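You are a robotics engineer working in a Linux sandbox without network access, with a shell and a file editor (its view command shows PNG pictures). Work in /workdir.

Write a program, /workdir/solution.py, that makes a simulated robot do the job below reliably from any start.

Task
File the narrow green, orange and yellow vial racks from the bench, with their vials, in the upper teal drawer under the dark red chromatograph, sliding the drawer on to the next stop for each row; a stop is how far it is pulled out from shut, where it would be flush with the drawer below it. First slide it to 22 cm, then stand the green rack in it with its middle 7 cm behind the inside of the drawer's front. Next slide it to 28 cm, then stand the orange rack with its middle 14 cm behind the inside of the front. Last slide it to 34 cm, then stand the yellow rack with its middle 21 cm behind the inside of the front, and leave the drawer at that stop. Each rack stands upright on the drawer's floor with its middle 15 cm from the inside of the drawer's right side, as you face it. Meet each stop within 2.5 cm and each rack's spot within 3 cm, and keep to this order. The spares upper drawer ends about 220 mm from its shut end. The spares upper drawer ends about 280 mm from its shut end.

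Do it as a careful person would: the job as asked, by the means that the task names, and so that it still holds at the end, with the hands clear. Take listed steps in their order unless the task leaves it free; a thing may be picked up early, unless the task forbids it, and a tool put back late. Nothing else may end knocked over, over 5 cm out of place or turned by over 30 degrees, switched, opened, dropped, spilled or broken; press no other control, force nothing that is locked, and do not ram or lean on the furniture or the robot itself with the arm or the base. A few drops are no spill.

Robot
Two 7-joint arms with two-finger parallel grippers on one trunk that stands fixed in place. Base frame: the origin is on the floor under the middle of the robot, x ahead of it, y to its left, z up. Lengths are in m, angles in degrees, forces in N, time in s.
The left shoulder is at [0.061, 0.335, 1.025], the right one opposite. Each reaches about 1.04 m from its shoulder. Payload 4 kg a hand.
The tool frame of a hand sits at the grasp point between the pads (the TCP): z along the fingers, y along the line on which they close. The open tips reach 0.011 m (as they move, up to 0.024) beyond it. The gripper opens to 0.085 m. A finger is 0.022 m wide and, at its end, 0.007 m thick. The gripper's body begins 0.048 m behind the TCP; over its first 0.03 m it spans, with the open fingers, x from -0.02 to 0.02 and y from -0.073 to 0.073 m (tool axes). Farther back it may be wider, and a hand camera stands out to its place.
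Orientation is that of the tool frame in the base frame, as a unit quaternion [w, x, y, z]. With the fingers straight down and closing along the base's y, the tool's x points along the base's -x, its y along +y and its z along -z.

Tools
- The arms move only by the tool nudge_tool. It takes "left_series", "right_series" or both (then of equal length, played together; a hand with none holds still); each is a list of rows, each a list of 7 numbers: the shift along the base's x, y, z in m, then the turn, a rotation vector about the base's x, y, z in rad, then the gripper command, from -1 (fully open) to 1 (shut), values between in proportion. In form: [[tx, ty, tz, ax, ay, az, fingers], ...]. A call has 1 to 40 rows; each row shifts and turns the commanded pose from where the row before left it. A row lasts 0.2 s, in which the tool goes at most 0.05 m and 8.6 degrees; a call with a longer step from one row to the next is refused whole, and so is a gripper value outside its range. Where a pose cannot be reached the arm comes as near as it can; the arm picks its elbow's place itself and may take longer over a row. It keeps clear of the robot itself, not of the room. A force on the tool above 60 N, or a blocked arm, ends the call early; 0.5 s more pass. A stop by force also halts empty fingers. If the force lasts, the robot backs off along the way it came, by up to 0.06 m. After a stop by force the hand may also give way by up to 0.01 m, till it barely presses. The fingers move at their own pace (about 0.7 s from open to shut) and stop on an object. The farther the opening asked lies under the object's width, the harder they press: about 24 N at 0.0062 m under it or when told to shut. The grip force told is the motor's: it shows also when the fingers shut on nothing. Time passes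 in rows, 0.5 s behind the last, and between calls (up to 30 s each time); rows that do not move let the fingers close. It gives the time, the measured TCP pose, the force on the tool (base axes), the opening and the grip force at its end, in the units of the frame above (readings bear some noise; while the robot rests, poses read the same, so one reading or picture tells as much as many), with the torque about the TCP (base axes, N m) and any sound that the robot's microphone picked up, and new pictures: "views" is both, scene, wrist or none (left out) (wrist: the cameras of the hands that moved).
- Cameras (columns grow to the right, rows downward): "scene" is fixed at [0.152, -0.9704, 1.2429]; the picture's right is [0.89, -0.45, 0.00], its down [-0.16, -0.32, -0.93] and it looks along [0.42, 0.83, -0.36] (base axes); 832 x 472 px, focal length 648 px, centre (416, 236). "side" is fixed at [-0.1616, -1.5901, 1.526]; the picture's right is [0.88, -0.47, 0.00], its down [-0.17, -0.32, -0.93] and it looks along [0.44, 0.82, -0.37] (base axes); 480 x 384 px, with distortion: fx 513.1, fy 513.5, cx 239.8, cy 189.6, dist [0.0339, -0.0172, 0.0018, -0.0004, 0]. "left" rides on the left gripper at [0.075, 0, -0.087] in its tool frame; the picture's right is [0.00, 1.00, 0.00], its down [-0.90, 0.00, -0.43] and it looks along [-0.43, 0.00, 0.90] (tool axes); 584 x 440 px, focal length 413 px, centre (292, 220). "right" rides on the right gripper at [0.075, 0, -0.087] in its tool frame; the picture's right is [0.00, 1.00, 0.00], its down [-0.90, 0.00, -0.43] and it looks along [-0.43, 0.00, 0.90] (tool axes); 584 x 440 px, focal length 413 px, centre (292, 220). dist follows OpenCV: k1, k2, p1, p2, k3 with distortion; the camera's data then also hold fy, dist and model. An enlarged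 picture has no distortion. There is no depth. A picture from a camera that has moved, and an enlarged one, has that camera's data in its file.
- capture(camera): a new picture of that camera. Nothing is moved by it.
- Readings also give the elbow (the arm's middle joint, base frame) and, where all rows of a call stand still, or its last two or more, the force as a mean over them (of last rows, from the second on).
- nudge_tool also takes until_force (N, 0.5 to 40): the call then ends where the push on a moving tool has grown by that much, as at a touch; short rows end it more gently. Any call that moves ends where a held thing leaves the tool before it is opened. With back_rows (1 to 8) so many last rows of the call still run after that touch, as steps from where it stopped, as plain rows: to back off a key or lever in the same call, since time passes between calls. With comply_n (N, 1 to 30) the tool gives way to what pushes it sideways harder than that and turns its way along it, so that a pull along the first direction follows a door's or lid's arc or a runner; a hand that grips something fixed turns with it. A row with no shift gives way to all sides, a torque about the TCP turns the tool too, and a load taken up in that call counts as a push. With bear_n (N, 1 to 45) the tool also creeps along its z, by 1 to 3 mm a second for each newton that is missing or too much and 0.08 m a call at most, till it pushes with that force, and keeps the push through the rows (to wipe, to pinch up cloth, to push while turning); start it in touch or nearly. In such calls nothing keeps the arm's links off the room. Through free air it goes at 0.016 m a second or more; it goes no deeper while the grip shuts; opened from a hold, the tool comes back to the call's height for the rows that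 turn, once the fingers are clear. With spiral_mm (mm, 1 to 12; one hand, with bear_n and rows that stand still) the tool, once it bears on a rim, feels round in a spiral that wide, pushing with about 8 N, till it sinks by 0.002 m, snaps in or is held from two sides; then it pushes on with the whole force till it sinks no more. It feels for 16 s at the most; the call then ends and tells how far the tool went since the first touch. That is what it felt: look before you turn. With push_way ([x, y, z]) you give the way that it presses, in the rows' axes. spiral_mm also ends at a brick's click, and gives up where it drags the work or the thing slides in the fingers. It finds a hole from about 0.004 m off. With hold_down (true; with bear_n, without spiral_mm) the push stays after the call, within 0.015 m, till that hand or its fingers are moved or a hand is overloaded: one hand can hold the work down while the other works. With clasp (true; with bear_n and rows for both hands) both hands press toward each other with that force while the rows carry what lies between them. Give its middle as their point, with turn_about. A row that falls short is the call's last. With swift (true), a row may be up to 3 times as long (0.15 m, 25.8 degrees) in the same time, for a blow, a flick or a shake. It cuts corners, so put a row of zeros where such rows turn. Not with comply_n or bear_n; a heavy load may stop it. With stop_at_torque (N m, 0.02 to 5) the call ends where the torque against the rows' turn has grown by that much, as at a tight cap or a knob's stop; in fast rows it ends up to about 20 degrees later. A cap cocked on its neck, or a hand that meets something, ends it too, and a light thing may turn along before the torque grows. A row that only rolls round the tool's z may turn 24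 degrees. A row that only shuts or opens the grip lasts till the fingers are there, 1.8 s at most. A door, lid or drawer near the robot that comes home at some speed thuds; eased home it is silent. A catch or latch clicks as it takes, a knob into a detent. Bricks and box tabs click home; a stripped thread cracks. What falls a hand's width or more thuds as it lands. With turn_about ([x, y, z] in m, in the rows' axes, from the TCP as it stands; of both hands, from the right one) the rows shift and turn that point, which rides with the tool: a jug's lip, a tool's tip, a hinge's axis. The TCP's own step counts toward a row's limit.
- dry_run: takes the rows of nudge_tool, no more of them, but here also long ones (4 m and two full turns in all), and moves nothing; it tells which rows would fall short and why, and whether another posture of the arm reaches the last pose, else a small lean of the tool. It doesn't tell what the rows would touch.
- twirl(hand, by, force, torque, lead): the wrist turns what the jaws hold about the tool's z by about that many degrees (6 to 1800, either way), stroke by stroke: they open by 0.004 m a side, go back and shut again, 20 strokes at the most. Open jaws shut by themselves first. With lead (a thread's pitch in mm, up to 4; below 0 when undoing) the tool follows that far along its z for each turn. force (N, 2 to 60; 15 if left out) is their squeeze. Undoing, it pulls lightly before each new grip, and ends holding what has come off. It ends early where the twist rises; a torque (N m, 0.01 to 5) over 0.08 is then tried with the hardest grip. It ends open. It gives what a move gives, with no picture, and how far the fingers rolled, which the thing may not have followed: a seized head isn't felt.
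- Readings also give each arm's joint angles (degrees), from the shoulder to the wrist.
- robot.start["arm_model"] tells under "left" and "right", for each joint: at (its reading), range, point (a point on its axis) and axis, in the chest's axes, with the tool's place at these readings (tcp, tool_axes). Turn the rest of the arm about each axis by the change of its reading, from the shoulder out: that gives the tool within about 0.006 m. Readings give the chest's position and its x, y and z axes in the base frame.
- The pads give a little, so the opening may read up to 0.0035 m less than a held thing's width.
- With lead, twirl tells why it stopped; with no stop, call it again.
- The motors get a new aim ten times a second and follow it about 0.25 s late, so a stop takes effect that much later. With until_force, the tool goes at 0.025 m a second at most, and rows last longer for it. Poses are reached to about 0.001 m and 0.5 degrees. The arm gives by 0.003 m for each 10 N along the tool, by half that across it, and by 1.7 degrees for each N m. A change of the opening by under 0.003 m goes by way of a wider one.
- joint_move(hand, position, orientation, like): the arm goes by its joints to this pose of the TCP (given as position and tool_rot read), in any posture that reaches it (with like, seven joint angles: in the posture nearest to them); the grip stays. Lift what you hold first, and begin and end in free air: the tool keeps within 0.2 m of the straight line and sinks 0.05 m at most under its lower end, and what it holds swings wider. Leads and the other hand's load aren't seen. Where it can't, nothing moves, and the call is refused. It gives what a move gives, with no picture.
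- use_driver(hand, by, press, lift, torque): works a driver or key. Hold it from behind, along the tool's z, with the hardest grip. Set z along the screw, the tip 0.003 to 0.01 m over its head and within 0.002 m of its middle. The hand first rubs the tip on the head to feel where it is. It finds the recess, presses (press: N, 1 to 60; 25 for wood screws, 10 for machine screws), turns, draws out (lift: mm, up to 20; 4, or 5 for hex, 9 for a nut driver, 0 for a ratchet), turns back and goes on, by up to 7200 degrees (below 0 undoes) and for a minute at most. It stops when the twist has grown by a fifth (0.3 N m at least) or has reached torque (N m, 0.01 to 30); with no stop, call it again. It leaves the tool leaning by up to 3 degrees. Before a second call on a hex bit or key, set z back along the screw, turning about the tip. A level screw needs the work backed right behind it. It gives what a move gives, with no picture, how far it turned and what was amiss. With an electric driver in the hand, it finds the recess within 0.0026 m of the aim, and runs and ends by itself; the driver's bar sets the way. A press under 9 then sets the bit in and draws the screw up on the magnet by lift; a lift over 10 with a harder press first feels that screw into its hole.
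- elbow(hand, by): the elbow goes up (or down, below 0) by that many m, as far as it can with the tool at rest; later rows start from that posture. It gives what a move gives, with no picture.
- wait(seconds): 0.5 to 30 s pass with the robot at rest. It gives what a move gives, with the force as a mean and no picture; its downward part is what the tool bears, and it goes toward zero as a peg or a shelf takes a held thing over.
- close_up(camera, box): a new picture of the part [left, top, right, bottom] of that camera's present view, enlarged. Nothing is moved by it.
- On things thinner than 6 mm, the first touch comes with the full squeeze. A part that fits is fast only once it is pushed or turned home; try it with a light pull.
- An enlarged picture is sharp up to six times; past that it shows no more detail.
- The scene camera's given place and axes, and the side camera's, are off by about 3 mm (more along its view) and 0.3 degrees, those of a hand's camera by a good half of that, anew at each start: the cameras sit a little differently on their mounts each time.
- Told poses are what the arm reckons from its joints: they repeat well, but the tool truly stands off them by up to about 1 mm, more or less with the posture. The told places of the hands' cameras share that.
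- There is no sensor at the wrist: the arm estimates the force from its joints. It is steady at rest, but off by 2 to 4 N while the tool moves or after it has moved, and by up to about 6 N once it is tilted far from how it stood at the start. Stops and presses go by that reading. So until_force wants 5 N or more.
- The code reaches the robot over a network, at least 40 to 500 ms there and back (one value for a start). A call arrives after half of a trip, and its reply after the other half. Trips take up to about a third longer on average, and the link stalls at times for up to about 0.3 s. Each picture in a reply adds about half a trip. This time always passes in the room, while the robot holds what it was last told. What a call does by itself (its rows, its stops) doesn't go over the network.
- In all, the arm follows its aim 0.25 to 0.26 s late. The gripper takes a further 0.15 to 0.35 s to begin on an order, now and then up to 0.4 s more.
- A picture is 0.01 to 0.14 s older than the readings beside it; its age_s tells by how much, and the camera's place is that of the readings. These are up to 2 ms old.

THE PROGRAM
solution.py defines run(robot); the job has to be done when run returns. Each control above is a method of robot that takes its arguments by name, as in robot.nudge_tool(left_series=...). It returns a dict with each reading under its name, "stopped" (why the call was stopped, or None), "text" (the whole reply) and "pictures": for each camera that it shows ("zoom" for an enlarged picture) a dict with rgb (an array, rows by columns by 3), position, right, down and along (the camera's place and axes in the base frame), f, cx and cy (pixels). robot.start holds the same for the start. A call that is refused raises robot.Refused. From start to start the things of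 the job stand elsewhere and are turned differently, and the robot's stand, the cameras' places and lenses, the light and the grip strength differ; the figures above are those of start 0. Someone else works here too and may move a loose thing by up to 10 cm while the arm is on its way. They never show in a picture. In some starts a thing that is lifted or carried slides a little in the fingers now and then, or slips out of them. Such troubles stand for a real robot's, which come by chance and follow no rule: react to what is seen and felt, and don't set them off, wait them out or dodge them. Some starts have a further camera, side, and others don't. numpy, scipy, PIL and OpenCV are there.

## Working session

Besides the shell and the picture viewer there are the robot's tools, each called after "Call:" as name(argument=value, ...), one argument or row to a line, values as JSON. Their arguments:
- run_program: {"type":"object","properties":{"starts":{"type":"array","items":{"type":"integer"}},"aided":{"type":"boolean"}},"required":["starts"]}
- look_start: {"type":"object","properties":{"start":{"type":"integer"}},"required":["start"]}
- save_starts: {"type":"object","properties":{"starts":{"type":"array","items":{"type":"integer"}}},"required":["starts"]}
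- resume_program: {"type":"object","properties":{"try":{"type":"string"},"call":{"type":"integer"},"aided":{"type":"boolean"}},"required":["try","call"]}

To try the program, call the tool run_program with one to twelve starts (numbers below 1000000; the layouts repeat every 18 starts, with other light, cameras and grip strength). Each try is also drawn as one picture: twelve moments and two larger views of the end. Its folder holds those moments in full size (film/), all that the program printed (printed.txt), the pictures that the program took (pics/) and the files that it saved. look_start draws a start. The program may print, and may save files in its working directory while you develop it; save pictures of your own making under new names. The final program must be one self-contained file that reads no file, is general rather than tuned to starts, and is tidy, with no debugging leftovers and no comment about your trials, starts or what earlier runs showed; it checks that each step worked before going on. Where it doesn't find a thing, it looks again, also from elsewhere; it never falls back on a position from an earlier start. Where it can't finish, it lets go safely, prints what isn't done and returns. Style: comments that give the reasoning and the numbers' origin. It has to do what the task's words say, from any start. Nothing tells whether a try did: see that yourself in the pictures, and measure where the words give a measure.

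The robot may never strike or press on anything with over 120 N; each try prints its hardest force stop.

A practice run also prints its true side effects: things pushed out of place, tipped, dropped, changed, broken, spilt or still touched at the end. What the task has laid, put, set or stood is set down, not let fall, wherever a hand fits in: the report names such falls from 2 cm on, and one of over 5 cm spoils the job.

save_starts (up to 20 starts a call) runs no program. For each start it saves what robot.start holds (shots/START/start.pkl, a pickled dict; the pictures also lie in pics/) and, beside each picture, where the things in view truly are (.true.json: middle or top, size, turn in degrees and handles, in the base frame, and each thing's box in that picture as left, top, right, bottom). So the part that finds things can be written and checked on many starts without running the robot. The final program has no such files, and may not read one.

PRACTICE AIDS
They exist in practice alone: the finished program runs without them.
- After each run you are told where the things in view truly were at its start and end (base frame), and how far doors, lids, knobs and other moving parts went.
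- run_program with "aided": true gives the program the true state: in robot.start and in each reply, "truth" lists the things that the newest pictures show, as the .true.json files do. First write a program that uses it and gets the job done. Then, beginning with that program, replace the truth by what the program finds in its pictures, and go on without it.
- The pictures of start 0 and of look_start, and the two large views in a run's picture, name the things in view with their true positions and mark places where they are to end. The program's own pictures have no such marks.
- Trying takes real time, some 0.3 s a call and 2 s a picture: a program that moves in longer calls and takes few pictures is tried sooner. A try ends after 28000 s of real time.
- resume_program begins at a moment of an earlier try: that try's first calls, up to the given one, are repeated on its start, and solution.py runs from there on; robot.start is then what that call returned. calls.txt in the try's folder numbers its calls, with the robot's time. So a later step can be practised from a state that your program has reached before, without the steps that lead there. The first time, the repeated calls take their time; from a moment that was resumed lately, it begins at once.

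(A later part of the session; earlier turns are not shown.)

View /workdir/pics/ends.png

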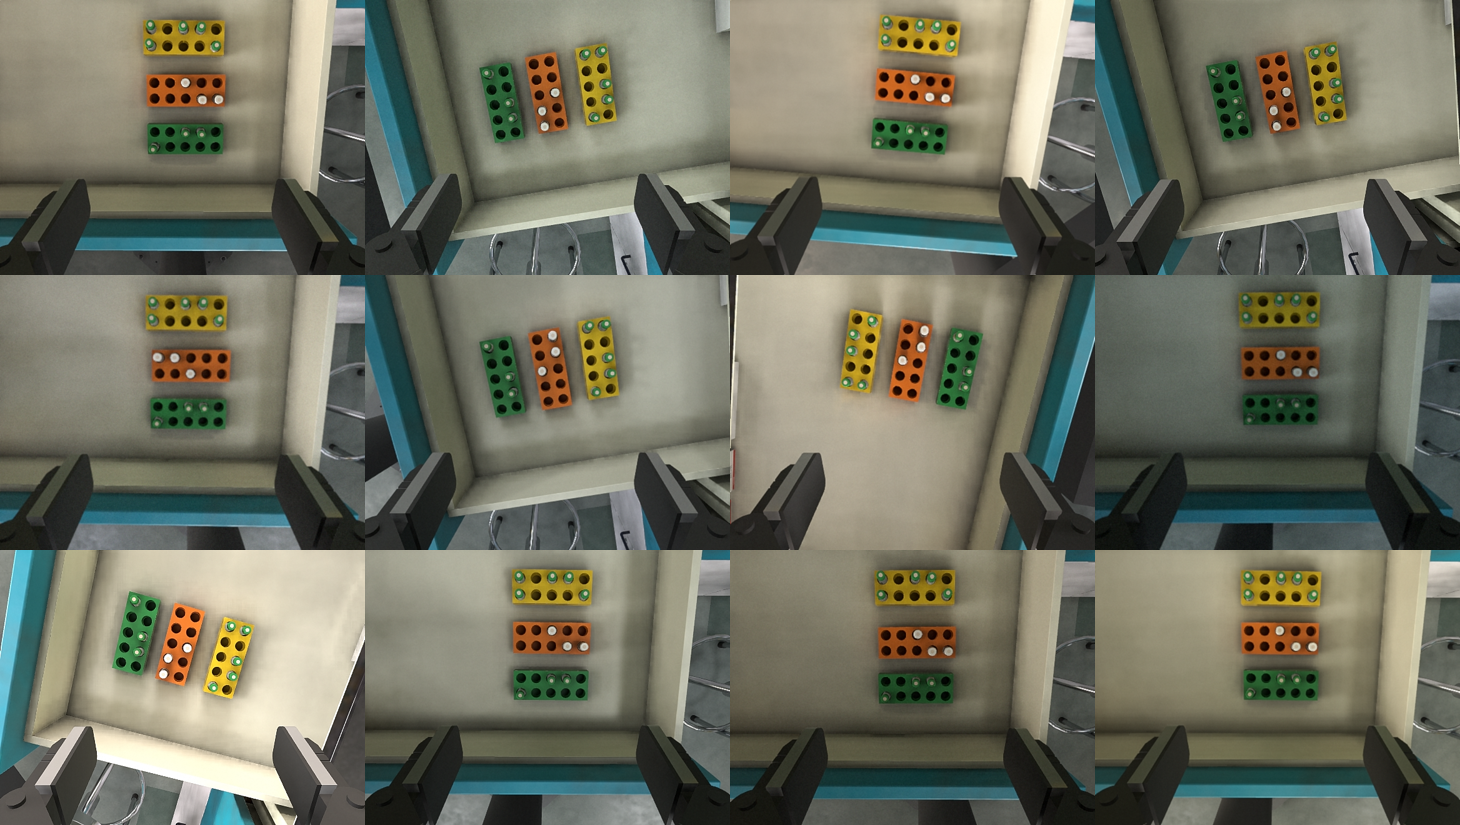

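View /workdir/runs/016_start90377/film.png

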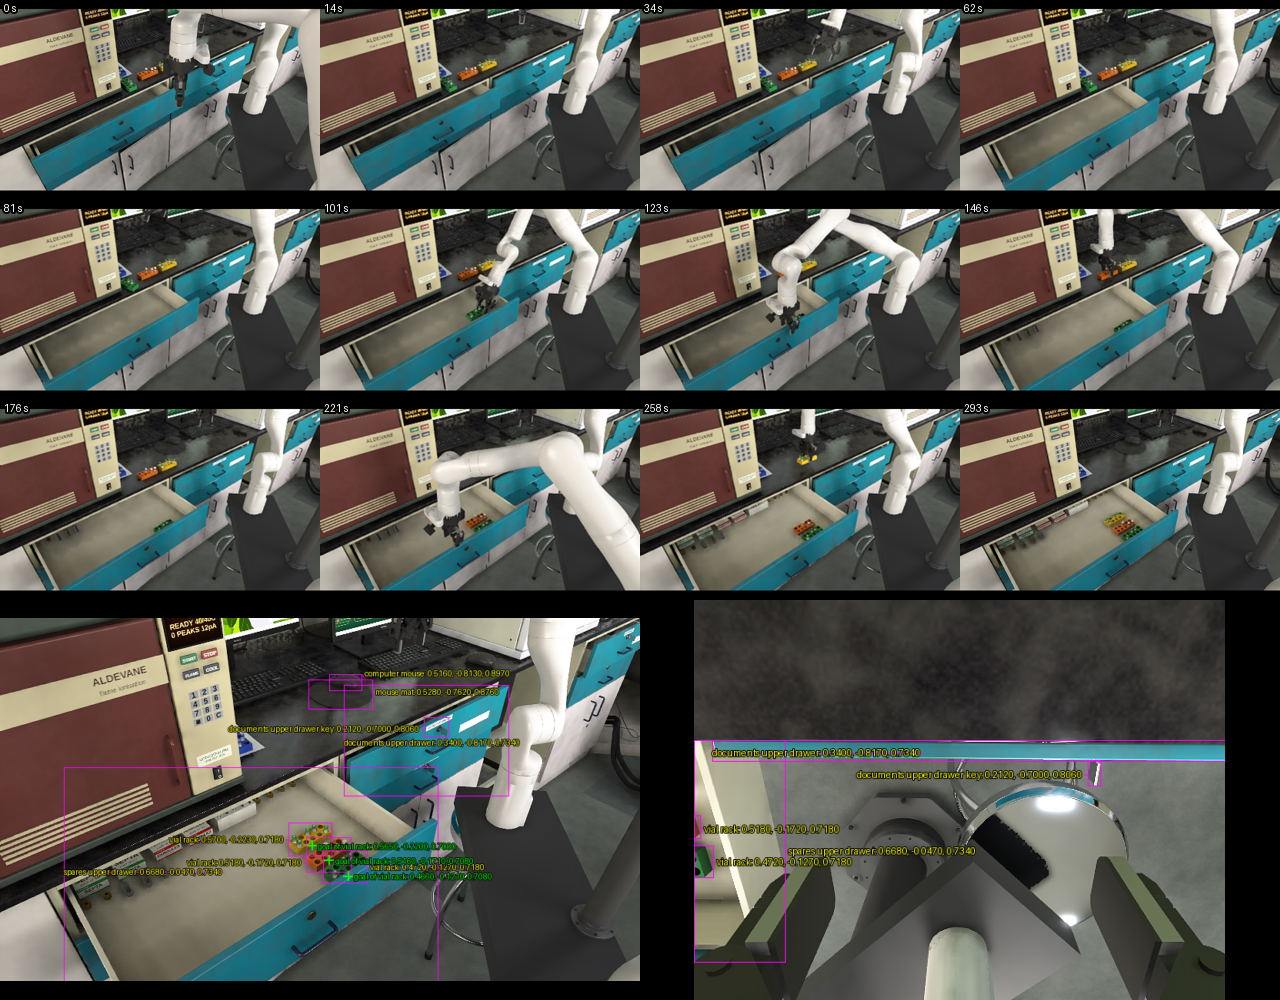

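View /workdir/runs/016_start127/film.png

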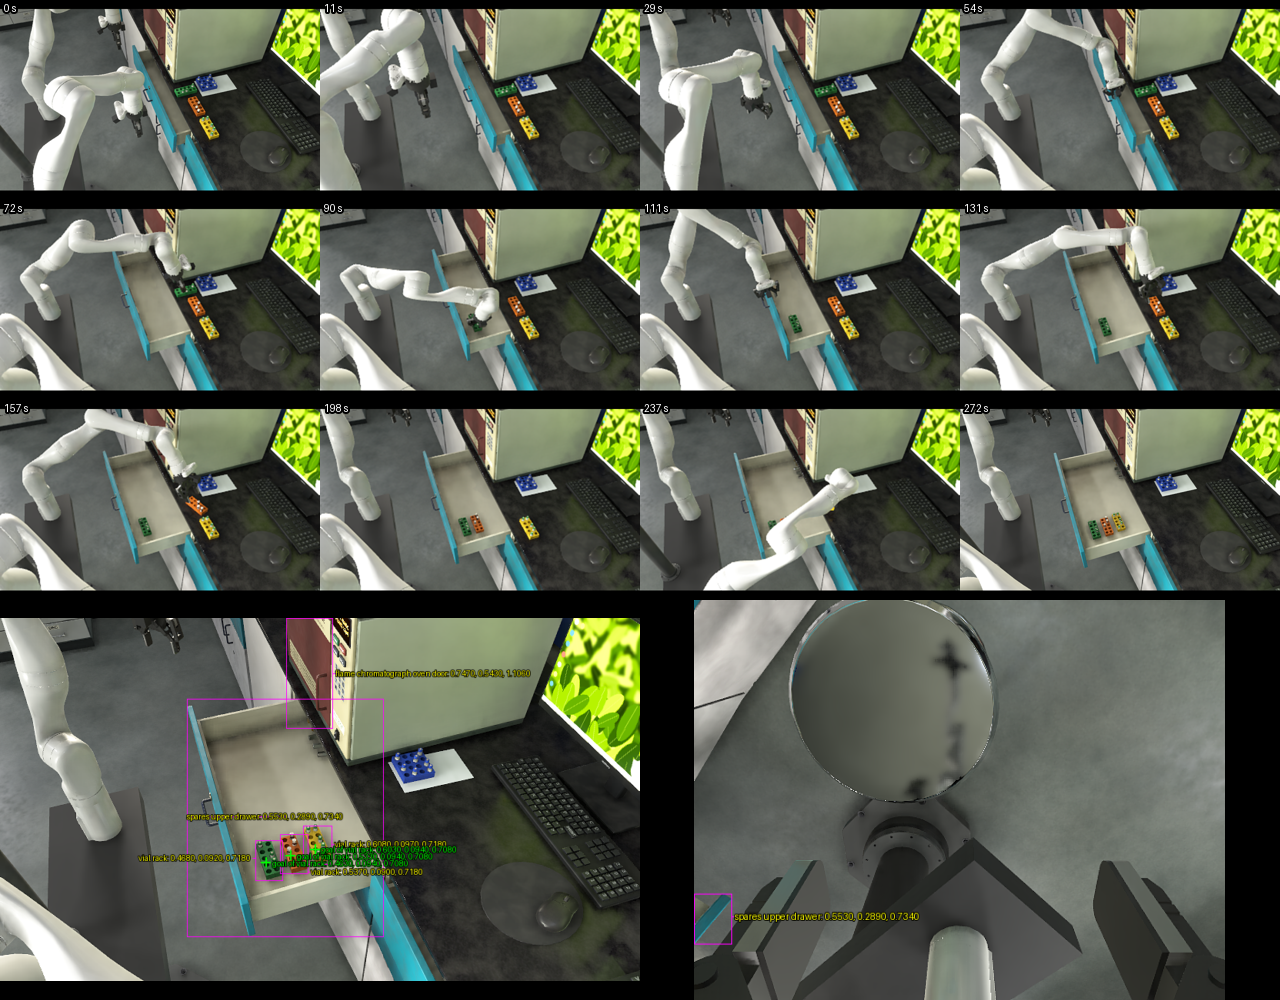

